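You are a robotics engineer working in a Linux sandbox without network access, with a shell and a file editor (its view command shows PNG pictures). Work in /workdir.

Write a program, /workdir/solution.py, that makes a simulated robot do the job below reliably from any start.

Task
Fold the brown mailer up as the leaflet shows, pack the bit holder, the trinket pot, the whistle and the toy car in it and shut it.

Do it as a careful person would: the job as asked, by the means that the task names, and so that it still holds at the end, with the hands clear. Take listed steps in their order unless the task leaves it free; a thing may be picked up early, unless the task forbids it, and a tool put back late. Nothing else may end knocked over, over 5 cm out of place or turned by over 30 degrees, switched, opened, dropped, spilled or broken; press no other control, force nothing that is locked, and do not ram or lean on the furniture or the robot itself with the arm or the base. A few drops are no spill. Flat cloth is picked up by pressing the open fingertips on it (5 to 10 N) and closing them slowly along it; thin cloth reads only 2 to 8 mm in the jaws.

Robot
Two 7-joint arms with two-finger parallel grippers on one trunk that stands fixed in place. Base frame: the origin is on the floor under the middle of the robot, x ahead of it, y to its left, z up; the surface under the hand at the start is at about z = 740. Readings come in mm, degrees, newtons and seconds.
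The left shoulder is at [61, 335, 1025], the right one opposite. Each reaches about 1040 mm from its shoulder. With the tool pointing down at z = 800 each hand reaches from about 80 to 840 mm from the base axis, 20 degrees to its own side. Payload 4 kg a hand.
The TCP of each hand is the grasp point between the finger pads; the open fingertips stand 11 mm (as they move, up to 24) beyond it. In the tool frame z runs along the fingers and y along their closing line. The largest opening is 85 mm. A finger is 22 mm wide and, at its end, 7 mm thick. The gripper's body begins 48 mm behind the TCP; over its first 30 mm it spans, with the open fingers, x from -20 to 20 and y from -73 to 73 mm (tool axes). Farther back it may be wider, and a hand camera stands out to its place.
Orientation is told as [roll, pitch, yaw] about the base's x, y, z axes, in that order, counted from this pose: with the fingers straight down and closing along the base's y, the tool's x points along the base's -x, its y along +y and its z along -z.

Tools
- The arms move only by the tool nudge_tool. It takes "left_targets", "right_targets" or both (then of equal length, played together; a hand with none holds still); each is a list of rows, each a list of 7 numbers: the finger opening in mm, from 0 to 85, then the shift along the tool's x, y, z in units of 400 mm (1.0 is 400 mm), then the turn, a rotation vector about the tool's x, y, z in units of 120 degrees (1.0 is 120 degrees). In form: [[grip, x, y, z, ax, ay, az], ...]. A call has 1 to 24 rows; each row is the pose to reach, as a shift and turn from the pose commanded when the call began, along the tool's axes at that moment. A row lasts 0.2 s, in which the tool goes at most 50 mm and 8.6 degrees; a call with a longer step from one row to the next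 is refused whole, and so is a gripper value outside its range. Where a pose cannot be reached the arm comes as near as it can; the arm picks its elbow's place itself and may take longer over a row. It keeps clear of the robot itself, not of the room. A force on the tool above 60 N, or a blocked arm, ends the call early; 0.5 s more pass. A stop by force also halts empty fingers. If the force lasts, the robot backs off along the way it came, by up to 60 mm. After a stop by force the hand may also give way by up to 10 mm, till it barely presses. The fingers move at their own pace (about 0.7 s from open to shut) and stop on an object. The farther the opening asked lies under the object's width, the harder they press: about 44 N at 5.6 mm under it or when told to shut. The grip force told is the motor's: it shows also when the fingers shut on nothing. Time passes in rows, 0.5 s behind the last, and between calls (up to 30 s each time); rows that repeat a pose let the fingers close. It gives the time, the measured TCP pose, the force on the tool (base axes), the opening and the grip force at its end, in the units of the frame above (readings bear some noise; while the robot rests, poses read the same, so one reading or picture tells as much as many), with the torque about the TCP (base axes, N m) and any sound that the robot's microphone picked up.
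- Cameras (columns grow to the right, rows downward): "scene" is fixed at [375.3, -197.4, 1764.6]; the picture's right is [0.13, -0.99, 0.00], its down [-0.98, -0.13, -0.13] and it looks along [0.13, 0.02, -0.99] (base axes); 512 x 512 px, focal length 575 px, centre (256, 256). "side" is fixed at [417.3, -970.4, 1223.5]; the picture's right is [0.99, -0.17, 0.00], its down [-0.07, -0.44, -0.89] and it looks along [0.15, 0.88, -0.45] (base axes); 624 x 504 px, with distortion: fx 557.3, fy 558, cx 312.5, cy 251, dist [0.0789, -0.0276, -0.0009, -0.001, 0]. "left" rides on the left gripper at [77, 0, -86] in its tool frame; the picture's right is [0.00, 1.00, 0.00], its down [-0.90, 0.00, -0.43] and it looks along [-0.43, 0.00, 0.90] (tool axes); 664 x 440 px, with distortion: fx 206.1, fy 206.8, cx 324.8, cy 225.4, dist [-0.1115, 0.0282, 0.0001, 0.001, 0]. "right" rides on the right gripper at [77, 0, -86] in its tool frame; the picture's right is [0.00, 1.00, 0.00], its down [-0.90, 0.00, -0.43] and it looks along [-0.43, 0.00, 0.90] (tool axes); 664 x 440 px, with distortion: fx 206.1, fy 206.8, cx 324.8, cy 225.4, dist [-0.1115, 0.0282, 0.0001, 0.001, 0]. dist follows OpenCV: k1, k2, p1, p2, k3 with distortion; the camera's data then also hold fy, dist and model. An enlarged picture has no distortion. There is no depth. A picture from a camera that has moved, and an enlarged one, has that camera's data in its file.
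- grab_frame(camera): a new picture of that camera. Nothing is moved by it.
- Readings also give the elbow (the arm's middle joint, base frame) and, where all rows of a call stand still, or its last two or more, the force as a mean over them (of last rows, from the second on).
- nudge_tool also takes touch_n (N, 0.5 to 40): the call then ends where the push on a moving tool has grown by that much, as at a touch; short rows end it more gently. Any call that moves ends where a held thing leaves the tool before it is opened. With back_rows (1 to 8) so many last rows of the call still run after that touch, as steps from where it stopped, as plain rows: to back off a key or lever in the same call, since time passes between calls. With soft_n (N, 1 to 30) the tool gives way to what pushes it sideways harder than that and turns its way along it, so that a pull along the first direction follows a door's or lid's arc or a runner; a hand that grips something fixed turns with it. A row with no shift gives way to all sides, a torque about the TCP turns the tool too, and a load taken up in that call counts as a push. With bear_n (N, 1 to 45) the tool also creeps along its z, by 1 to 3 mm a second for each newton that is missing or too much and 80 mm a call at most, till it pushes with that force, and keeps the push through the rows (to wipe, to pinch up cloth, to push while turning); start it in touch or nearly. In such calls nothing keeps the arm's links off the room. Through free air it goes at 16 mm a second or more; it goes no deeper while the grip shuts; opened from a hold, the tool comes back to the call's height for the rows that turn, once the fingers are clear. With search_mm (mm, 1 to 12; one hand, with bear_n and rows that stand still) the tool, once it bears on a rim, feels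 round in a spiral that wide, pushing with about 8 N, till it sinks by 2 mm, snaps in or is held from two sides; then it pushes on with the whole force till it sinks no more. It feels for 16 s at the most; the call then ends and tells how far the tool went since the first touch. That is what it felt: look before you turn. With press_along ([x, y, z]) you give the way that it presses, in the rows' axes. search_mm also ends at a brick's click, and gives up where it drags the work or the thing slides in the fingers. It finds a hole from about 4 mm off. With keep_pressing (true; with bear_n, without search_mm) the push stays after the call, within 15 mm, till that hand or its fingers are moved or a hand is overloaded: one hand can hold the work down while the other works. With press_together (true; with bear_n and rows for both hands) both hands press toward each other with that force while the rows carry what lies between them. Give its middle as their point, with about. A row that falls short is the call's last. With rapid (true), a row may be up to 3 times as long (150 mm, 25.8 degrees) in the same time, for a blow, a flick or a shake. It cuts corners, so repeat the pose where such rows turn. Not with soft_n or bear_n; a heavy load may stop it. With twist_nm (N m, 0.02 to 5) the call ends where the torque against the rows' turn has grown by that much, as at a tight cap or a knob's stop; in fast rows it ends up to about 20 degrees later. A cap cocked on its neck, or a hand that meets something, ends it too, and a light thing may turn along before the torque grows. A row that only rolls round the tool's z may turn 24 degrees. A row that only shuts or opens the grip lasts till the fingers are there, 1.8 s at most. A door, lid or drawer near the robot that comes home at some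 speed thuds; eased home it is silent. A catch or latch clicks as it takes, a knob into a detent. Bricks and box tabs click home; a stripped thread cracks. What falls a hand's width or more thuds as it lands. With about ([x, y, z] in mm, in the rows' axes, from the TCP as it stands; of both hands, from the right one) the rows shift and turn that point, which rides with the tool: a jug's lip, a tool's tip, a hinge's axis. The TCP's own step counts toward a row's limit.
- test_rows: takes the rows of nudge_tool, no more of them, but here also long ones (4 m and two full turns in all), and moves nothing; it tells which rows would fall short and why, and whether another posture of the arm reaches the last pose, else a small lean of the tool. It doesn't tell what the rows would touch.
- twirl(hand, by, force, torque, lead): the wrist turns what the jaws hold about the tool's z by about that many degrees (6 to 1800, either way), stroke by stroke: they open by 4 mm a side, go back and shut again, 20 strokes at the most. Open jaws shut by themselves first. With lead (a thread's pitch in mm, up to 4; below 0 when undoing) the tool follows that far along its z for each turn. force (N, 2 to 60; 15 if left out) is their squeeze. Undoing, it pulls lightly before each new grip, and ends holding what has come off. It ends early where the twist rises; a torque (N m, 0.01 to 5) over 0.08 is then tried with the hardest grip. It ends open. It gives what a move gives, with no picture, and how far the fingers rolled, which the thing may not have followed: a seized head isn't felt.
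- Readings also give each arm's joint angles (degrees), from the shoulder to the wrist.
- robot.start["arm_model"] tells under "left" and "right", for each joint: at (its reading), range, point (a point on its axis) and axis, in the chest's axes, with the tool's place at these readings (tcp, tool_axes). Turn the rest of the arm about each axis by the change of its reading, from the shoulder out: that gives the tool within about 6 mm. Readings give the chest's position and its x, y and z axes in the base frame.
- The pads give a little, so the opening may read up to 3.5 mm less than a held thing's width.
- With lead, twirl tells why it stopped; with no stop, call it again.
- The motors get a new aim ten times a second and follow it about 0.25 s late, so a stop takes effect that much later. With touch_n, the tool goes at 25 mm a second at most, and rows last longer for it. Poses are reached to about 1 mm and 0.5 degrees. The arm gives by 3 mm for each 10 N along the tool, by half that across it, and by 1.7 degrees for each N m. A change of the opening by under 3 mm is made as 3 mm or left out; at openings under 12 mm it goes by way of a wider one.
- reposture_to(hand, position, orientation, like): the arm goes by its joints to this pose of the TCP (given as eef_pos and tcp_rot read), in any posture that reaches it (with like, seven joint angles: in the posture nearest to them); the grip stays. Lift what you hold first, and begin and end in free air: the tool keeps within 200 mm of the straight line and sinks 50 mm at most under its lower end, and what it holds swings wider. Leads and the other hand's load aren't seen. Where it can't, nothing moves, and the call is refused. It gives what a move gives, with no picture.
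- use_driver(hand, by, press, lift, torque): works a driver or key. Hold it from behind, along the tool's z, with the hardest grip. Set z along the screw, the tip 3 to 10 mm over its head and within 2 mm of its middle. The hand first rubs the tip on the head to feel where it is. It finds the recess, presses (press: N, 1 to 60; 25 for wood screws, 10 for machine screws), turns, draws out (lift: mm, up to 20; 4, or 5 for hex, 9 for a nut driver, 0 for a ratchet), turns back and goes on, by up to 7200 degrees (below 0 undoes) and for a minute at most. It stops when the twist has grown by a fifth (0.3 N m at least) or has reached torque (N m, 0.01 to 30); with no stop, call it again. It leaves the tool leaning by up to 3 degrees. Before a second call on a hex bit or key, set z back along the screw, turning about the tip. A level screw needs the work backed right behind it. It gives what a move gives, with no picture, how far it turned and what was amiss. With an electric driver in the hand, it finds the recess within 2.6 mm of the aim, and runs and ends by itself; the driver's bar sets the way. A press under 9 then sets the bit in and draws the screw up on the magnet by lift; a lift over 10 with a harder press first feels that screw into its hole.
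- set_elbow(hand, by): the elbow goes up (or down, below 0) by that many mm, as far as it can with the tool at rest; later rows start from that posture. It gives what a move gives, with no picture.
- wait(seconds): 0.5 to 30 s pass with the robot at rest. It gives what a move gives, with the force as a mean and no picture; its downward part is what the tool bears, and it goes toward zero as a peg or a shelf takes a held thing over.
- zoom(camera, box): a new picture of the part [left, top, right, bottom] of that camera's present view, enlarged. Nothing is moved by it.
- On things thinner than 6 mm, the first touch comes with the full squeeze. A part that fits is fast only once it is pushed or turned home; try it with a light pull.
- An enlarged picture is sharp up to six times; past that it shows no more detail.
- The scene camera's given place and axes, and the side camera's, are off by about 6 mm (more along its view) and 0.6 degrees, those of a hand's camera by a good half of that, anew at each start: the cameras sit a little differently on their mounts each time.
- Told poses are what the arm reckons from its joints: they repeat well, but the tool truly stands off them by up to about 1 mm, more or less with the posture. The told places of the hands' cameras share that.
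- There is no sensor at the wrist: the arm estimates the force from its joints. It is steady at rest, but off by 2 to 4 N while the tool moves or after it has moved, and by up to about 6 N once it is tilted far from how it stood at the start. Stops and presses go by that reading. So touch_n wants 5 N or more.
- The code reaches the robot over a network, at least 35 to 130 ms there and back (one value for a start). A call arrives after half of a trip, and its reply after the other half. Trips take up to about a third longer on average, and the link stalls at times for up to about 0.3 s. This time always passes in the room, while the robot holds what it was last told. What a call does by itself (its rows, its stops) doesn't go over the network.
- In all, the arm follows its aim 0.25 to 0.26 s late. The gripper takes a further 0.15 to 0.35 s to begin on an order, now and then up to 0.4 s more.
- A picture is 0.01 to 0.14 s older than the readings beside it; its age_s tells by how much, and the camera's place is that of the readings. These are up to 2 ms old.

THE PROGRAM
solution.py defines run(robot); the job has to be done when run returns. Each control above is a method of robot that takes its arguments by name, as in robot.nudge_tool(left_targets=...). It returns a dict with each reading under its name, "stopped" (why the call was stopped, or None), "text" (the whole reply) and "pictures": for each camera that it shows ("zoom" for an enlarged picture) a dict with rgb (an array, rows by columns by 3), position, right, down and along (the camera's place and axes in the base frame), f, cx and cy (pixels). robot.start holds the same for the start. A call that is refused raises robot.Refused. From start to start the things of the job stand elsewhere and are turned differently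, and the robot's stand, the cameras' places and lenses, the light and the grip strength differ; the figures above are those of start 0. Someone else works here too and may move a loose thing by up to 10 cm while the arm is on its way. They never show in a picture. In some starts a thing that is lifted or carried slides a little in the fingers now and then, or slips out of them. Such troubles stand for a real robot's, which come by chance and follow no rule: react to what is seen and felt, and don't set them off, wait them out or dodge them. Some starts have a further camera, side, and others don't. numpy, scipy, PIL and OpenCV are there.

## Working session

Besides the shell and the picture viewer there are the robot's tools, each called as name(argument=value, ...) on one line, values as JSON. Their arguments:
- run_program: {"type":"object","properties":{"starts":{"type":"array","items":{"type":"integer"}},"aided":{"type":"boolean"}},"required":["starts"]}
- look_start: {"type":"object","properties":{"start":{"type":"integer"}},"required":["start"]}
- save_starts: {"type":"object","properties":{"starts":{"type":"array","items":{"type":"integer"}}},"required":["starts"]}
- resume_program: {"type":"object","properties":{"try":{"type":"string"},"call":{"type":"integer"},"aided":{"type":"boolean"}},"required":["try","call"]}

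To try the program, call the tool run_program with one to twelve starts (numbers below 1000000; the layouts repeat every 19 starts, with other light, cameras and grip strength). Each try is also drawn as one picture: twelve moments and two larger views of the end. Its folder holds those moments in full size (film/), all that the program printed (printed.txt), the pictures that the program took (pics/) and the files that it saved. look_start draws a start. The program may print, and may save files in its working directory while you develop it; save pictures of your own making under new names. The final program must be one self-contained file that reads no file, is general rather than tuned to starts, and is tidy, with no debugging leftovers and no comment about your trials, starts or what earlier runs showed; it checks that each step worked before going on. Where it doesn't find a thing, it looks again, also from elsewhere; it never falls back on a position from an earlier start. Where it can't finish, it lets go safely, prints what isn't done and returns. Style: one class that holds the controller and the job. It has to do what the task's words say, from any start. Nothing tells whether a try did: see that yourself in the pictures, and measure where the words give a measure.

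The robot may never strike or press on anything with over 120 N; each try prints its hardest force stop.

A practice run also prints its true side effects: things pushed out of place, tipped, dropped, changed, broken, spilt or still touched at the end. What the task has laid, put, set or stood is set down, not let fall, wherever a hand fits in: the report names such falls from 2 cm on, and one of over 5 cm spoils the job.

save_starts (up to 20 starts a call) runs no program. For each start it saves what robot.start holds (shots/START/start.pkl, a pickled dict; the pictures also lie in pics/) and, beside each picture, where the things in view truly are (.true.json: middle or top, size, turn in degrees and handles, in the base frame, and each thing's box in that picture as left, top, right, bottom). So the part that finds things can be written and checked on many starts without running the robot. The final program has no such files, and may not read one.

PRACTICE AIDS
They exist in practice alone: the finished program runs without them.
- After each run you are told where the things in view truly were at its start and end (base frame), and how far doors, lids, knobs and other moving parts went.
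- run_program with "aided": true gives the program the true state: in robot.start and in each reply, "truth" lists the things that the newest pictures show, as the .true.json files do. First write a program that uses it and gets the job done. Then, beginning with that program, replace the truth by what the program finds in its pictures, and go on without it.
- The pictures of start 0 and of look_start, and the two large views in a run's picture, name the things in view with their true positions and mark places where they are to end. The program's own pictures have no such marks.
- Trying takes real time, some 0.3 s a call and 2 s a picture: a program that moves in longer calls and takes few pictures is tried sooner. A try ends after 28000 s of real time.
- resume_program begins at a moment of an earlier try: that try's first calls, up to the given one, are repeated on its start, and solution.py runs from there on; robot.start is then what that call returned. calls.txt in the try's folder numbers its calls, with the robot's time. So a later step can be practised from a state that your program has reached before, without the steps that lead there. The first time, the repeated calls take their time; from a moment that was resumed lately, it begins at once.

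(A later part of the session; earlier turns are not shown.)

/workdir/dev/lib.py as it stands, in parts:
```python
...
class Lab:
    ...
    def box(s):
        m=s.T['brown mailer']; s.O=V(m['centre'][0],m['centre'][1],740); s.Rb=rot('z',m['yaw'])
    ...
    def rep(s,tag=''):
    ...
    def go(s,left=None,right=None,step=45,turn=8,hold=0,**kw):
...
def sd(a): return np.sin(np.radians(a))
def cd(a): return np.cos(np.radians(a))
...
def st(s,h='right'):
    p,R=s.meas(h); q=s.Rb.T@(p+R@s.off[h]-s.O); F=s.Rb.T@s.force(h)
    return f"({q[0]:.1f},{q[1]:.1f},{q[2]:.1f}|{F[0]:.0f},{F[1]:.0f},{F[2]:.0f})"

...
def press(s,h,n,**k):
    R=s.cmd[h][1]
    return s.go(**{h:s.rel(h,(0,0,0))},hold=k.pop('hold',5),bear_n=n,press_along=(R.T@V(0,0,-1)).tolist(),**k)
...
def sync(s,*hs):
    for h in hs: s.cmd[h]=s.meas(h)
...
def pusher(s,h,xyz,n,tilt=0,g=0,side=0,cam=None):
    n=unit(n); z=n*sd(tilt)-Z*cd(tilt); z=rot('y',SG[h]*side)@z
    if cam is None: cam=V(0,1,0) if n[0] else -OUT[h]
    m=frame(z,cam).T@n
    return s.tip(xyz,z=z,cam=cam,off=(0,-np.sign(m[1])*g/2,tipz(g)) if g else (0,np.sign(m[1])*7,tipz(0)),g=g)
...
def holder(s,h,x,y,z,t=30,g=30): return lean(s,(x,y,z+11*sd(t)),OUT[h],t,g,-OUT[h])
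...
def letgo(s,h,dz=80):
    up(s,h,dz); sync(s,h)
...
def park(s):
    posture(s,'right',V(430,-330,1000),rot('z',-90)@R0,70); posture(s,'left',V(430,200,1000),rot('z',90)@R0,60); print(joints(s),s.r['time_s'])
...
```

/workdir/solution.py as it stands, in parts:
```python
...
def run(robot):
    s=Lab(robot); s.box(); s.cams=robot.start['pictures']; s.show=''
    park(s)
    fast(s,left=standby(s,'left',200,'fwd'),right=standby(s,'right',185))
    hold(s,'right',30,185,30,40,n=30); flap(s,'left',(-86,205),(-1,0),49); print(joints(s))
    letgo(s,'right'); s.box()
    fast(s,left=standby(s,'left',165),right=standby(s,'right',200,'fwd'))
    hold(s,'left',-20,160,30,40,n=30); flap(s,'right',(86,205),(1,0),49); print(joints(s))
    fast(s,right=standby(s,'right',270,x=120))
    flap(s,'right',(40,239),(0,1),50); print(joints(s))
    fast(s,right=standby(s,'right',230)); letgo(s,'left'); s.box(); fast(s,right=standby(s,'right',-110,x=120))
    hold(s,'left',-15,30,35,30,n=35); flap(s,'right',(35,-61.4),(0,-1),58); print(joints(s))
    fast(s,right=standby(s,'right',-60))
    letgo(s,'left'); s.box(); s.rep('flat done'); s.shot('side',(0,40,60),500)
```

run_program(starts=[6], aided=true)

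```text
start 6: the program ran to its end; ended at 121 s after 56 calls; force stops 0; side effects: none; picture: runs/027_start6/film.png
truly, at the start (base frame, mm): brown mailer middle [388.0, -100.0, 741.0], turned -89.0 degrees; bit holder middle [373.0, 219.0, 753.0], turned -91.0 degrees; brown mailer inside top [392.0, -100.0, 743.0], turned -89.0 degrees; trinket pot middle [471.0, 197.0, 753.0], turned -84.0 degrees; whistle middle [423.0, 237.0, 752.0], turned -99.0 degrees; toy car middle [532.0, 217.0, 754.0], turned -88.0 degrees; brown mailer lid middle [567.0, -97.0, 741.0], turned to -0.0 degrees (shut 90.0, open 0.0); brown mailer back wall middle [478.0, -99.0, 741.0], turned to -0.0 degrees (shut 90.0, open 0.0); brown mailer right lid wing middle [570.0, -206.0, 741.0], turned to 0.0 degrees (shut 90.0, open 0.0); brown mailer right back ear middle [479.0, -221.0, 741.0], turned to 0.0 degrees (shut 90.0, open 0.0); brown mailer tuck flap middle [652.0, -96.0, 741.0], turned to -0.0 degrees (shut 90.0, open 0.0); order tray middle [447.0, 219.0, 746.0], turned -94.0 degrees; brown mailer left lid wing middle [567.0, 11.0, 741.0], turned to 0.0 degrees (shut 90.0, open 0.0); brown mailer right outer wall middle [389.0, -228.0, 741.0], turned to 0.0 degrees (shut 90.0, open 0.0); brown mailer left back ear middle [475.0, 23.0, 741.0], turned to 0.0 degrees (shut 90.0, open 0.0); brown mailer right wall top middle [390.0, -260.0, 741.0], turned to 0.0 degrees (shut 90.0, open 0.0)
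truly, at the end (base frame, mm): brown mailer middle [390.0, -100.0, 742.0], turned -89.0 degrees; bit holder middle [373.0, 219.0, 753.0], turned -91.0 degrees; brown mailer inside top [394.0, -100.0, 743.0], turned -89.0 degrees; trinket pot middle [471.0, 197.0, 753.0], turned -84.0 degrees; whistle middle [423.0, 237.0, 752.0], turned -99.0 degrees; toy car middle [532.0, 217.0, 754.0], turned -88.0 degrees; brown mailer back wall middle [481.0, -98.0, 742.0], turned to 0.0 degrees (shut 90.0, open 0.0); brown mailer left outer wall middle [387.0, 28.0, 742.0], turned to 0.1 degrees (shut 90.0, open 0.0); brown mailer left back ear middle [476.0, 25.0, 742.0], turned to 0.2 degrees (shut 90.0, open 0.0); brown mailer front wall middle [300.0, -102.0, 742.0], turned to 0.1 degrees (shut 90.0, open 0.0); brown mailer right front ear middle [304.0, -224.0, 742.0], turned to 0.0 degrees (shut 90.0, open 0.0); brown mailer right inner wall middle [395.0, -291.0, 742.0], turned to -0.0 degrees (shut 90.0, open 0.0); brown mailer right wall top middle [394.0, -260.0, 742.0], turned to -0.0 degrees (shut 90.0, open 0.0); brown mailer left wall top middle [386.0, 60.0, 742.0], turned to -0.0 degrees (shut 90.0, open 0.0); brown mailer right outer wall middle [393.0, -227.0, 742.0], turned to 0.0 degrees (shut 90.0, open 0.0); brown mailer left front ear middle [298.0, 20.0, 742.0], turned to 0.0 degrees (shut 90.0, open 0.0)
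truly, parts that move: brown mailer lid turns from 90 (shut) to 0 (open) degrees: -0 at the start, -0 to -0 on the way, -0 at the end; brown mailer back wall turns from 90 (shut) to 0 (open) degrees: -0 at the start, -0 to -0 on the way, 0 at the end; brown mailer right lid wing turns from 90 (shut) to 0 (open) degrees: 0 at the start, 0 to 128.3 on the way, 74.8 at the end; brown mailer right back ear turns from 90 (shut) to 0 (open) degrees: 0 at the start, 0 to 0.1 on the way, 0.1 at the end; brown mailer tuck flap turns from 90 (shut) to 0 (open) degrees: -0 at the start, -0 to 117.6 on the way, 68.3 at the end; brown mailer left lid wing turns from 90 (shut) to 0 (open) degrees: 0 at the start, 0 to 125.2 on the way, 72.9 at the end; brown mailer right outer wall turns from 90 (shut) to 0 (open) degrees: 0 at the start, 0 to 0 on the way, 0 at the end; brown mailer left back ear turns from 90 (shut) to 0 (open) degrees: 0 at the start, 0 to 0.2 on the way, 0.2 at the end
[-3, 16, -29, 97, 8, 67, 61] [-16, 12, -19, 102, 4, 66, 85] 8.8
[9]  edge(-132.9,205.8,-0.2|-9,-0,2) lifted(-123.1,205.9,28.4|-8,-0,2) box=[388.0, -100.0, 742.0],-89.0,0 Lw=36
[11] over(-64.3,205.4,31.3|-1,-0,2)  Lw=125
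[14] set  Lw=73
[45, 52, 35, 66, -32, 68, -10] [-14, 57, -32, 90, -5, 35, 91]
[23]  edge(134.6,204.9,-0.9|10,2,-1) lifted(123.4,205.2,29.5|10,-1,4)  Lw=73 Rw=39
[25] over(64.5,205.3,30.0|1,0,2)  Lw=73 Rw=128
[28] set  Lw=73 Rw=75
[4, 62, -40, 84, 16, 28, 53] [35, 48, 46, 82, -40, 65, 20]
[32]  edge(41.7,286.3,1.6|1,12,0) lifted(42.0,275.6,30.9|4,10,1) box=[387.0, -99.0, 742.0],-90.0,0 tuck=38 Lw=73 Rw=75
[34] over(39.8,222.1,36.0|-2,10,5)  tuck=117 Lw=73 Rw=75
[37] set  tuck=68 Lw=73 Rw=75
[4, 62, -40, 84, 16, 28, 53] [8, 54, -19, 58, 14, 68, 66]
[47]  edge(36.9,-116.1,-0.4|2,-10,4) lifted(35.3,-97.9,34.0|-1,1,1) box=[391.0, -100.0, 741.0],-89.0,0 
[49] over(35.9,-34.5,37.3|1,-0,1)  
[52] set  
[4, 56, -40, 110, 15, 3, 49] [11, 18, -32, 129, 14, 33, 36]
[55] flat done box=[390.0, -100.0, 742.0],-89.0,0
```

```bash
cd /workdir && cat > dev/e7.py <<'E'
def run(robot):
    s=Lab(robot); s.box(); s.cams=robot.start['pictures']; s.show=''
    park(s)
    T=lambda y,z:pusher(s,'right',(35,y,z),(0,1,0),-2)
    s.go(right=T(-126,60)); E=-119.4
    for t,g,n,k in ((35,30,35,{}),(35,0,35,{}),(35,0,35,dict(soft_n=2)),(20,0,44,{})):
        s.box(); s.go(left=holder(s,'left',-15,30,40,t,g),right=T(E-6,8),hold=3); sync(s,'left','right'); o=f'{t} {g} {n} {k} free'+st(s,'left')+st(s)
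        s.go(left=holder(s,'left',-15,30,5,t,g)); press(s,'left',n,keep_pressing=True,**k); print(o,'pressed',st(s,'left'),s.seen['brown mailer']['centre'])
        s.go(right=[T(E-6,-2.5),T(E+2,-2),T(E+2,-0.5)],step=5)
        for pre in (8,14,20):
            s.go(right=T(E+pre,-0.5),step=5); m=s.seen['brown mailer']; print('  ',pre,st(s),st(s,'left'),s.r['left_width'],m['centre'],m['yaw'])
        if n==44: break
        s.go(right=[T(E-6,0),T(E-6,8)],step=8); letgo(s,'left',40)
    L=58; pre=20
    for a in (7,14,21,28,35,42):
        s.go(right=T(-61.4-L*cd(a)+pre,(L-4)*sd(a))); s.rep(f'{a}'+st(s)+st(s,'left'))
E
cat dev/lib.py dev/e7.py > solution.py
```

```text
(no output)
```

run_program(starts=[6], aided=true)

```text
start 6: the program ran to its end; ended at 60 s after 44 calls; force stops 0; side effects: order box is still touched; order box front is still touched; picture: runs/028_start6/film.png
truly, at the start (base frame, mm): brown mailer middle [388.0, -100.0, 741.0], turned -89.0 degrees; bit holder middle [373.0, 219.0, 753.0], turned -91.0 degrees; brown mailer inside top [392.0, -100.0, 743.0], turned -89.0 degrees; trinket pot middle [471.0, 197.0, 753.0], turned -84.0 degrees; whistle middle [423.0, 237.0, 752.0], turned -99.0 degrees; toy car middle [532.0, 217.0, 754.0], turned -88.0 degrees; brown mailer lid middle [567.0, -97.0, 741.0], turned to -0.0 degrees (shut 90.0, open 0.0); brown mailer back wall middle [478.0, -99.0, 741.0], turned to -0.0 degrees (shut 90.0, open 0.0); brown mailer right lid wing middle [570.0, -206.0, 741.0], turned to 0.0 degrees (shut 90.0, open 0.0); brown mailer right back ear middle [479.0, -221.0, 741.0], turned to 0.0 degrees (shut 90.0, open 0.0); brown mailer tuck flap middle [652.0, -96.0, 741.0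], turned to -0.0 degrees (shut 90.0, open 0.0); order tray middle [447.0, 219.0, 746.0], turned -94.0 degrees; brown mailer left lid wing middle [567.0, 11.0, 741.0], turned to 0.0 degrees (shut 90.0, open 0.0); brown mailer right outer wall middle [389.0, -228.0, 741.0], turned to 0.0 degrees (shut 90.0, open 0.0); brown mailer left back ear middle [475.0, 23.0, 741.0], turned to 0.0 degrees (shut 90.0, open 0.0); brown mailer right wall top middle [390.0, -260.0, 741.0], turned to 0.0 degrees (shut 90.0, open 0.0)
truly, at the end (base frame, mm): brown mailer middle [414.0, -101.0, 741.0], turned -82.0 degrees; bit holder middle [373.0, 219.0, 753.0], turned -91.0 degrees; brown mailer inside top [417.0, -101.0, 743.0], turned -82.0 degrees; trinket pot middle [471.0, 197.0, 753.0], turned -84.0 degrees; whistle middle [423.0, 237.0, 752.0], turned -99.0 degrees; toy car middle [532.0, 217.0, 754.0], turned -88.0 degrees; brown mailer front wall middle [331.0, -113.0, 760.0], turned to 39.7 degrees (shut 90.0, open 0.0); brown mailer back wall middle [503.0, -88.0, 742.0], turned to 0.0 degrees (shut 90.0, open 0.0); brown mailer right front ear middle [349.0, -234.0, 759.0], turned to 0.0 degrees (shut 90.0, open 0.0); brown mailer left outer wall middle [395.0, 25.0, 742.0], turned to 0.1 degrees (shut 90.0, open 0.0); brown mailer left back ear middle [484.0, 33.0, 742.0], turned to 0.1 degrees (shut 90.0, open 0.0); brown mailer left wall top middle [391.0, 57.0, 742.0], turned to -0.0 degrees (shut 90.0, open 0.0); brown mailer left front ear middle [314.0, 8.0, 759.0], turned to 0.1 degrees (shut 90.0, open 0.0); brown mailer lid middle [591.0, -75.0, 742.0], turned to -0.0 degrees (shut 90.0, open 0.0); brown mailer right outer wall middle [432.0, -227.0, 742.0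], turned to 0.0 degrees (shut 90.0, open 0.0); brown mailer right back ear middle [519.0, -209.0, 742.0], turned to 0.1 degrees (shut 90.0, open 0.0)
truly, parts that move: brown mailer lid turns from 90 (shut) to 0 (open) degrees: -0 at the start, -0 to -0 on the way, -0 at the end; brown mailer back wall turns from 90 (shut) to 0 (open) degrees: -0 at the start, -0 to -0 on the way, 0 at the end; brown mailer right lid wing turns from 90 (shut) to 0 (open) degrees: 0 at the start, 0 to 0 on the way, 0 at the end; brown mailer right back ear turns from 90 (shut) to 0 (open) degrees: 0 at the start, 0 to 0.1 on the way, 0.1 at the end; brown mailer tuck flap turns from 90 (shut) to 0 (open) degrees: -0 at the start, -0 to -0 on the way, -0 at the end; brown mailer left lid wing turns from 90 (shut) to 0 (open) degrees: 0 at the start, 0 to 0 on the way, 0 at the end; brown mailer right outer wall turns from 90 (shut) to 0 (open) degrees: 0 at the start, 0 to 0 on the way, 0 at the end; brown mailer left back ear turns from 90 (shut) to 0 (open) degrees: 0 at the start, 0 to 0.1 on the way, 0.1 at the end
[-3, 16, -29, 98, 9, 67, 61] [-16, 12, -19, 101, 4, 66, 85] 8.8
35 30 35 {} free(-14.5,31.6,47.2|-1,-1,0)(34.6,-124.4,7.6|2,0,1) pressed (-14.7,30.3,8.4|-9,-3,36) [388.0, -100.0, 741.0]
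   8 (35.7,-117.6,-0.4|2,-8,3) (-14.3,31.2,8.6|-7,-2,36) 31.6 [389.0, -100.0, 741.0] -89.0
   14 (37.4,-113.5,-0.1|3,-13,3) (-14.1,32.5,8.3|-7,-1,34) 31.9 [392.0, -101.0, 741.0] -88.0
   20 (38.7,-109.5,-0.2|4,-16,7) (-14.1,34.4,8.2|-7,-1,34) 31.9 [395.0, -101.0, 741.0] -87.0
35 0 35 {} free(-14.7,30.2,46.3|1,0,0)(35.2,-125.3,7.9|0,-1,-1) pressed (-14.6,29.6,8.6|-9,-6,36) [395.0, -101.0, 741.0]
   8 (35.6,-117.7,-0.6|3,-7,4) (-14.1,30.5,8.6|-8,-5,35) 0.0 [396.0, -101.0, 741.0] -87.0
   14 (37.3,-114.1,-0.2|3,-11,5) (-13.9,32.7,8.4|-7,-1,33) 0.0 [399.0, -102.0, 741.0] -86.0
   20 (38.4,-110.4,-0.3|4,-14,5) (-13.8,34.7,8.5|-7,0,34) 0.0 [402.0, -102.0, 741.0] -86.0
35 0 35 {'soft_n': 2} free(-14.0,30.9,46.5|1,0,-0)(34.6,-125.7,8.2|0,-1,-1) pressed (-15.4,30.3,8.8|-2,-2,32) [400.0, -101.0, 741.0]
   8 (35.4,-117.4,-0.5|1,-8,5) (-15.5,30.8,8.8|-2,-2,34) 0.0 [401.0, -101.0, 741.0] -85.0
   14 (37.3,-114.2,-0.4|3,-11,4) (-15.8,31.9,8.8|-3,-1,35) 0.0 [403.0, -101.0, 741.0] -84.0
   20 (38.6,-110.4,-0.4|4,-18,11) (-16.4,33.6,8.8|-3,1,34) 0.0 [406.0, -101.0, 741.0] -83.0
20 0 44 {} free(-14.4,29.7,44.1|-0,-0,-0)(34.8,-125.3,7.6|1,-0,1) pressed (-15.0,30.1,5.8|-13,-9,44) [404.0, -100.0, 741.0]
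   8 (36.2,-116.3,-0.5|3,-6,2) (-14.0,31.6,5.8|-12,-6,43) 0.0 [406.0, -100.0, 741.0] -83.0
   14 (37.5,-114.0,-0.3|3,-12,4) (-13.5,33.0,5.7|-11,-6,44) 0.0 [408.0, -101.0, 741.0] -82.0
   20 (38.8,-109.4,-0.3|4,-15,5) (-12.6,35.8,5.8|-9,-3,42) 0.0 [412.0, -101.0, 741.0] -82.0
[39] 7(39.1,-108.1,5.0|7,-11,-1)(-12.6,36.6,5.9|-9,-2,41) box=[413.0, -101.0, 741.0],-82.0,0 F=5
[40] 14(39.3,-107.0,11.3|7,-13,-1)(-12.6,36.7,5.8|-9,-2,43)  F=12
[41] 21(39.2,-105.1,17.5|4,-13,0)(-12.6,36.8,5.8|-9,-2,43)  F=18
[42] 28(39.1,-102.0,24.3|5,-13,2)(-12.6,36.8,5.8|-9,-2,43)  F=26
[43] 35(39.1,-98.5,30.5|6,-14,3)(-12.6,36.8,5.8|-9,-2,43)  F=33
[44] 42(39.0,-94.1,35.9|6,-15,5)(-12.6,36.8,5.8|-9,-2,43) box=[414.0, -101.0, 741.0],-82.0,0 F=40
```

```bash
cd /workdir && ls && cat dev/lib.py
```

```text
dev
pics
runs
shots
solution.py
start0
import re
import numpy as np
from scipy.spatial.transform import Rotation as Rot
R0=np.diag([-1.,1,-1])
def rot(axis,deg):
    a=np.array({'x':[1,0,0],'y':[0,1,0],'z':[0,0,1]}[axis] if isinstance(axis,str) else axis,float)
    return Rot.from_rotvec(a/np.linalg.norm(a)*np.radians(deg)).as_matrix()
def V(*a): return np.array(a,float)
def unit(a): a=np.array(a,float); return a/np.linalg.norm(a)
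def frame(z,cam):
    z=unit(z); x=np.array(cam,float); x=unit(x-z*(x@z)); return np.column_stack([x,np.cross(z,x),z])
SH={'back wall':'B','front wall':'F','left back ear':'LBe','right back ear':'RBe','left front ear':'LFe','right front ear':'RFe','lid':'lid','tuck flap':'tuck','left lid wing':'Lw','right lid wing':'Rw','left outer wall':'Lo','left wall top':'Lt','left inner wall':'Li','right outer wall':'Ro','right wall top':'Rt','right inner wall':'Ri'}
class Lab:
    def __init__(s,robot):
        s.robot=robot; s.r=robot.start; s.T={}; s.n=0; s.show='lr'; s.off={'left':V(0,0,24),'right':V(0,0,24)}; s.lastbox=None
        s.take(robot.start)
        s.cmd={h:s.meas(h) for h in('left','right')}
        s.grip={h:(0 if s.r[h+'_width']<2 else round(s.r[h+'_width'])) for h in('left','right')}
        for h in s.grip: s.grip[h]=min(85,s.grip[h])
    def take(s,r):
        if 'left_eef_pos' in r: s.r=r
        t=r.get('truth')
        if t is not None:
            if isinstance(t,dict): t=t.get('things',t)
            s.seen={x['name']:x for x in t}; s.T.update(s.seen)
        return r
    def meas(s,h):
        return np.array(s.r[h+'_eef_pos'],float),Rot.from_euler('xyz',s.r[h+'_tcp_rot'],degrees=True).as_matrix()@R0
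    def force(s,h): return np.array(s.r[h+'_contact_force'],float)
    def box(s):
        m=s.T['brown mailer']; s.O=V(m['centre'][0],m['centre'][1],740); s.Rb=rot('z',m['yaw'])
    def P(s,x,y,z): return s.O+s.Rb@V(x,y,z)
    def D(s,x,y,z): return s.Rb@V(x,y,z)
    def tip(s,xyz,z=(0,0,-1),cam=(0,-1,0),off=(0,0,24),g=None):
        R=s.Rb@frame(z,cam); return (s.P(*xyz)-R@V(*off),R,g,V(*off))
    def rep(s,tag=''):
        m=s.seen.get('brown mailer',{})
        a=' '.join(f"{v}={s.seen['brown mailer '+k]['now']:.0f}" for k,v in SH.items() if 'brown mailer '+k in s.seen and abs(s.seen['brown mailer '+k]['now'])>0.4)
        b=f"box={m.get('centre')},{m.get('yaw')},{m.get('tilt')}"; o=f"[{s.n}] {tag} {b if b!=s.lastbox else ''} {a}"; s.lastbox=b
        for h in('left','right'):
            if h[0] not in s.show: continue
            p,R=s.meas(h); o+=f" | {h[0]} {np.round(s.Rb.T@(p+R@s.off[h]-s.O),1).tolist()} F={np.round(s.Rb.T@s.force(h)).astype(int).tolist()} w={s.r[h+'_width']}"
        ex=[l[:110] for l in s.r['text'].split('\n') if not l.startswith(('left','right','chest','time_s'))]
        print(o,*ex)
    def call(s,name,**k):
        s.n+=1; return s.take(getattr(s.robot,name)(**k))
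    def go(s,left=None,right=None,step=45,turn=8,hold=0,**kw):
        W={h:([w] if isinstance(w,tuple) else w) for h,w in(('left',left),('right',right)) if w is not None}
        for h in W:
            if len(W[h][-1])>3: s.off[h]=W[h][-1][3]
        n=max(len(w) for w in W.values()); rows={h:[] for h in W}
        cur={h:(*s.cmd[h],s.grip[h]) for h in W}
        for i in range(n):
            nx={}
            for h in W:
                w=W[h][min(i,len(W[h])-1)]; nx[h]=(w[0],w[1],cur[h][2] if len(w)<3 or w[2] is None else w[2])
            k=max(1,*[int(np.ceil(max(np.linalg.norm(nx[h][0]-cur[h][0])/step,np.degrees(Rot.from_matrix(cur[h][1].T@nx[h][1]).magnitude())/turn)-1e-6)) for h in W])
            for h in W:
                rv=Rot.from_matrix(cur[h][1].T@nx[h][1]).as_rotvec()
                for j in range(1,k+1):
                    f=j/k; rows[h].append((cur[h][0]*(1-f)+nx[h][0]*f,cur[h][1]@Rot.from_rotvec(rv*f).as_matrix(),nx[h][2]))
            cur=nx
        for h in W: rows[h]+=[rows[h][-1]]*hold
        N=len(next(iter(rows.values()))); per=int(np.ceil(N/np.ceil(N/21))); a=0
        while a<N:
            arg={}
            for h in W:
                p,R=s.cmd[h]; seg=rows[h][a:a+per]
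                k=int(np.ceil(max(np.linalg.norm(seg[0][0]-p)/49,np.degrees(Rot.from_matrix(R.T@seg[0][1]).magnitude())/8.5)))
                if k>1 and not kw.get('rapid'):
                    rv=Rot.from_matrix(R.T@seg[0][1]).as_rotvec(); pre=[(p+(seg[0][0]-p)*j/3,R@Rot.from_rotvec(rv*j/3).as_matrix(),seg[0][2]) for j in(1,2)]
                else: pre=[]
                arg[h]=(pre,seg)
            m=max(len(v[0]) for v in arg.values())
            arg={h+'_targets':[[float(g),*(s.cmd[h][1].T@(q-s.cmd[h][0])/400).tolist(),*(Rot.from_matrix(s.cmd[h][1].T@Q).as_rotvec(degrees=True)/120).tolist()] for q,Q,g in (pre or [seg[0]]*m)+seg] for h,(pre,seg) in arg.items()}
            r=s.call('nudge_tool',**arg,**kw); short=[l for l in r['text'].split('\n') if 'out of reach' in l or 'short by' in l]
            for h in W:
                q,Q,g=rows[h][a:a+per][-1]; s.cmd[h]=(q,Q); s.grip[h]=g
                if r['stopped'] or short or 'bear_n' in kw or 'soft_n' in kw: s.cmd[h]=s.meas(h)
            if short: print('SHORT',s.n,short); raise SystemExit
            if r['stopped'] and 'left the tool' in r['stopped'] and not getattr(s,'carry',0):
                a+=max(0,int(re.search(r'stopped in row (\d+)',r['text']).group(1))-1-m); continue
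            if r['stopped']:
                if 'touch_n' not in kw: print('STOP',s.n,r['stopped'][:150])
                break
            a+=per
        return r
    def rel(s,h,d,g=None): return (s.cmd[h][0]+s.D(*d),s.cmd[h][1],g)
    def shot(s,cam='side',at=None,size=220):
        if at is None: return s.call('grab_frame',camera=cam)
        c=s.cams[cam]; d=s.P(*at)-c['position']; z=d@c['along']
        u=c['cx']+c['f']*(d@c['right'])/z; v=c['cy']+c['f']*(d@c['down'])/z; w=size*c['f']/z/2
        H,Wd=c['rgb'].shape[:2]
        return s.call('zoom',camera=cam,box=[int(max(0,u-w)),int(max(0,v-w)),int(min(Wd,u+w)),int(min(H,v+w))])
def tipz(g): return float(np.sqrt(57.15**2-(g/2-5.9)**2)-32.85)
def sd(a): return np.sin(np.radians(a))
def cd(a): return np.cos(np.radians(a))
def finger(s,xyz,n,tilt,g,cam):
    """pose with the inner tip edge of one finger at xyz; its pad faces along n (level), leaning back by tilt"""
    n=unit(n); z=n*sd(tilt)+V(0,0,-1)*cd(tilt); R=frame(z,cam); sg=-np.sign(R[:,1]@(n*cd(tilt)+V(0,0,1)*sd(tilt)))
    return s.tip(xyz,z=z,cam=cam,off=(0,sg*g/2,tipz(g)),g=g)

def st(s,h='right'):
    p,R=s.meas(h); q=s.Rb.T@(p+R@s.off[h]-s.O); F=s.Rb.T@s.force(h)
    return f"({q[0]:.1f},{q[1]:.1f},{q[2]:.1f}|{F[0]:.0f},{F[1]:.0f},{F[2]:.0f})"

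def lean(s,xyz,toward,tilt,g,cam):
    """fingertips' middle at xyz; the hand leans toward `toward` by tilt"""
    z=-unit(toward)*sd(tilt)+V(0,0,-1)*cd(tilt)
    return s.tip(xyz,z=z,cam=cam,off=(0,0,tipz(g)),g=g)
def press(s,h,n,**k):
    R=s.cmd[h][1]
    return s.go(**{h:s.rel(h,(0,0,0))},hold=k.pop('hold',5),bear_n=n,press_along=(R.T@V(0,0,-1)).tolist(),**k)
def up(s,h,dz): return s.go(**{h:s.rel(h,(0,0,dz))})
def ang(s,k):
    for n,v in SH.items():
        if v==k: return s.T['brown mailer '+n]['now']
def drag(s,h,at,to,g=70,n=12):
    s.box(); s.go(**{h:s.tip((at[0],at[1],80),off=(0,0,tipz(g)),g=g)}); s.go(**{h:s.tip((at[0],at[1],6),off=(0,0,tipz(g)),g=g)})
    press(s,h,n); s.rep('drag pressed')
    p,R=s.cmd[h]; Rn=rot('z',to[2]); d=Rn@s.Rb.T
    s.go(**{h:(V(to[0],to[1],740)+d@(p-s.O),d@R)},step=10,turn=4,bear_n=n); s.rep('dragged')
    up(s,h,80); s.box()

OUT={'left':V(-1,0,0),'right':V(1,0,0)}; Z=V(0,0,1); SG={'left':-1,'right':1}; OTHER={'left':'right','right':'left'}
def sync(s,*hs):
    for h in hs: s.cmd[h]=s.meas(h)
def joints(s): return ' '.join(str([int(a) for a in s.r[h+'_joint angles']]) for h in('left','right'))
def posture(s,h,p,R,j7,j3=-30):
    e=Rot.from_matrix(R@R0).as_euler('xyz',degrees=True)
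    s.call('reposture_to',hand=h,position=list(map(float,p)),orientation=e.tolist(),like=[5,25,j3,85,13,75,j7]); sync(s,h)
def pusher(s,h,xyz,n,tilt=0,g=0,side=0,cam=None):
    n=unit(n); z=n*sd(tilt)-Z*cd(tilt); z=rot('y',SG[h]*side)@z
    if cam is None: cam=V(0,1,0) if n[0] else -OUT[h]
    m=frame(z,cam).T@n
    return s.tip(xyz,z=z,cam=cam,off=(0,-np.sign(m[1])*g/2,tipz(g)) if g else (0,np.sign(m[1])*7,tipz(0)),g=g)
def standby(s,h,y,cam='in',x=180,z=130,g=0):
    return s.tip((SG[h]*x,y,z),cam={'in':-OUT[h],'fwd':V(0,1,0),'back':V(0,-1,0)}[cam],g=g)
def fast(s,**k): return s.go(step=100,turn=18,rapid=True,**k)
def holder(s,h,x,y,z,t=30,g=30): return lean(s,(x,y,z+11*sd(t)),OUT[h],t,g,-OUT[h])
def hold(s,h,x,y,t=30,g=30,n=25,hi=75,**other):
    s.go(**{h:holder(s,h,x,y,hi,t,g)},**other); sync(s,h); s.go(**{h:holder(s,h,x,y,5,t,g)}); press(s,h,n,keep_pressing=True)
def letgo(s,h,dz=80):
    up(s,h,dz); sync(s,h)
def lift(s,h,H,u,L,pre=9,top=42,log='',cam=None):
    H=V(*H,0); u=V(*u,0); T=lambda d,z:pusher(s,h,H+u*d+Z*z,-u,-2,cam=cam)
    s.go(**{h:[T(L+6,70),T(L+6,8)]}); sync(s,h); s.go(**{h:[T(L+6,-2.5),T(L-pre,-2),T(L-pre,-1),T(L-pre,0)]},step=5); log+=' edge'+st(s,h)
    s.go(**{h:[T((L-pre)*cd(a),(L-pre+2)*sd(a)) for a in np.linspace(0,top,7)[1:]]}); s.rep(log+' lifted'+st(s,h))
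    s.go(**{h:[T((L+8)*cd(top),(L+8)*sd(top)),T(L+8,L*sd(top)),T(L+6,2)]})
def arc(s,h,H,u,L,a,ov,tilt=0,side=0,cam=None):
    H=V(*H,0); u=V(*u,0)
    if a<90-tilt: d,z=L*cd(a)+1.4*sd(a)-ov*sd(tilt),1.4+L*sd(a)-1.4*cd(a)-ov*cd(tilt)
    else: d,z=(L-ov)*cd(a)+1.4*sd(a),1.4+(L-ov)*sd(a)-1.4*cd(a)
    return pusher(s,h,H+u*d+Z*max(z,2),-u,tilt,0,side,cam)
def sweep(s,h,H,u,L,a0,a1,ov=13,tilt=0,out=20):
    o=lambda a:np.interp(a,[50,120],[0,out])
    s.go(**{h:[arc(s,h,H,u,L,a,ov,*((tilt+o(a),0) if u[0] else (tilt,o(a)))) for a in np.linspace(a0,a1,int(abs(a1-a0)/9)+2)]})
def park(s):
    posture(s,'right',V(430,-330,1000),rot('z',-90)@R0,70); posture(s,'left',V(430,200,1000),rot('z',90)@R0,60); print(joints(s),s.r['time_s'])
def flap(s,h,H,u,L,**k):
    lift(s,h,H,u,L,**k); sweep(s,h,H,u,L,12,130); s.rep('over'+st(s,h))
    s.call('wait',seconds=6); sweep(s,h,H,u,L,130,60); up(s,h,60); s.rep('set')
def ear(s,h,fb,r=42,top=130,t=45):
    sg=SG[h]; H=V(sg*95,fb*67.5,36)
    def E(a,dz=0,gap=0):
        psi=np.interp(a,[60,130],[0,25]); d=V(sg*cd(a),-fb*sd(a),0); n=V(sg*sd(a),fb*cd(a),0); w=V(sg*cd(psi),-fb*sd(psi),0)
        return s.tip(H+r*d+n*(1.4+gap+7*abs(cd(a+psi)))+Z*dz,z=-w*sd(t)-Z*cd(t),cam=-w,off=(11,0,24),g=0)
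    s.go(**{h:[E(0,70,14),E(0,0,14)]}); sync(s,h)
    s.go(**{h:[E(a) for a in np.linspace(0,top,14)]}); s.rep('ear'+st(s,h)); s.call('wait',seconds=6)
    s.go(**{h:[E(a) for a in np.linspace(top,60,7)]+[E(60,0,15),E(60,60,30)]}); s.rep('set')
```

```bash
cd /workdir && cat dev/e6.py && echo ------- && cat dev/e7.py && ls dev pics runs
```

```text
def run(robot):
    s=Lab(robot); s.box(); s.cams=robot.start['pictures']; s.show=''
    park(s)
    fast(s,left=standby(s,'left',200,'fwd'),right=standby(s,'right',185))
    hold(s,'right',30,185,30,40,n=30); flap(s,'left',(-86,205),(-1,0),49); print(joints(s))
    letgo(s,'right'); s.box()
    fast(s,left=standby(s,'left',165),right=standby(s,'right',200,'fwd'))
    hold(s,'left',-20,160,30,40,n=30); flap(s,'right',(86,205),(1,0),49); print(joints(s))
    fast(s,right=standby(s,'right',270,x=120))
    flap(s,'right',(40,239),(0,1),50); print(joints(s))
    fast(s,right=standby(s,'right',230)); letgo(s,'left'); s.box(); fast(s,right=standby(s,'right',-110,x=120))
    hold(s,'left',-15,30,35,30,n=35); flap(s,'right',(35,-61.4),(0,-1),58); print(joints(s))
    fast(s,right=standby(s,'right',-60))
    letgo(s,'left'); s.box(); s.rep('flat done'); s.shot('side',(0,40,60),500)
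-------
def run(robot):
    s=Lab(robot); s.box(); s.cams=robot.start['pictures']; s.show=''
    park(s)
    T=lambda y,z:pusher(s,'right',(35,y,z),(0,1,0),-2)
    s.go(right=T(-126,60)); E=-119.4
    for t,g,n,k in ((35,30,35,{}),(35,0,35,{}),(35,0,35,dict(soft_n=2)),(20,0,44,{})):
        s.box(); s.go(left=holder(s,'left',-15,30,40,t,g),right=T(E-6,8),hold=3); sync(s,'left','right'); o=f'{t} {g} {n} {k} free'+st(s,'left')+st(s)
        s.go(left=holder(s,'left',-15,30,5,t,g)); press(s,'left',n,keep_pressing=True,**k); print(o,'pressed',st(s,'left'),s.seen['brown mailer']['centre'])
        s.go(right=[T(E-6,-2.5),T(E+2,-2),T(E+2,-0.5)],step=5)
        for pre in (8,14,20):
            s.go(right=T(E+pre,-0.5),step=5); m=s.seen['brown mailer']; print('  ',pre,st(s),st(s,'left'),s.r['left_width'],m['centre'],m['yaw'])
        if n==44: break
        s.go(right=[T(E-6,0),T(E-6,8)],step=8); letgo(s,'left',40)
    L=58; pre=20
    for a in (7,14,21,28,35,42):
        s.go(right=T(-61.4-L*cd(a)+pre,(L-4)*sd(a))); s.rep(f'{a}'+st(s)+st(s,'left'))
dev:
e1.py
e2.py
e3.py
e4.py
e5.py
e6.py
e7.py
lib.py
mont.py
top.py

pics:
all.png
m.png
m1.png
m2.png

runs:
002_start5
003_start6
004_start6
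005_start6
006_start6
007_start6
008_start5
009_start6
010_start6
011_start6
012_start6
013_start6
014_start6
015_start6
016_start6
017_start6
018_start11
019_start18
020_start18
021_start6
022_start25
022_start44
022_start6
023_start6
024_start25
024_start6
025_start6
026_start6
027_start6
028_start6
```

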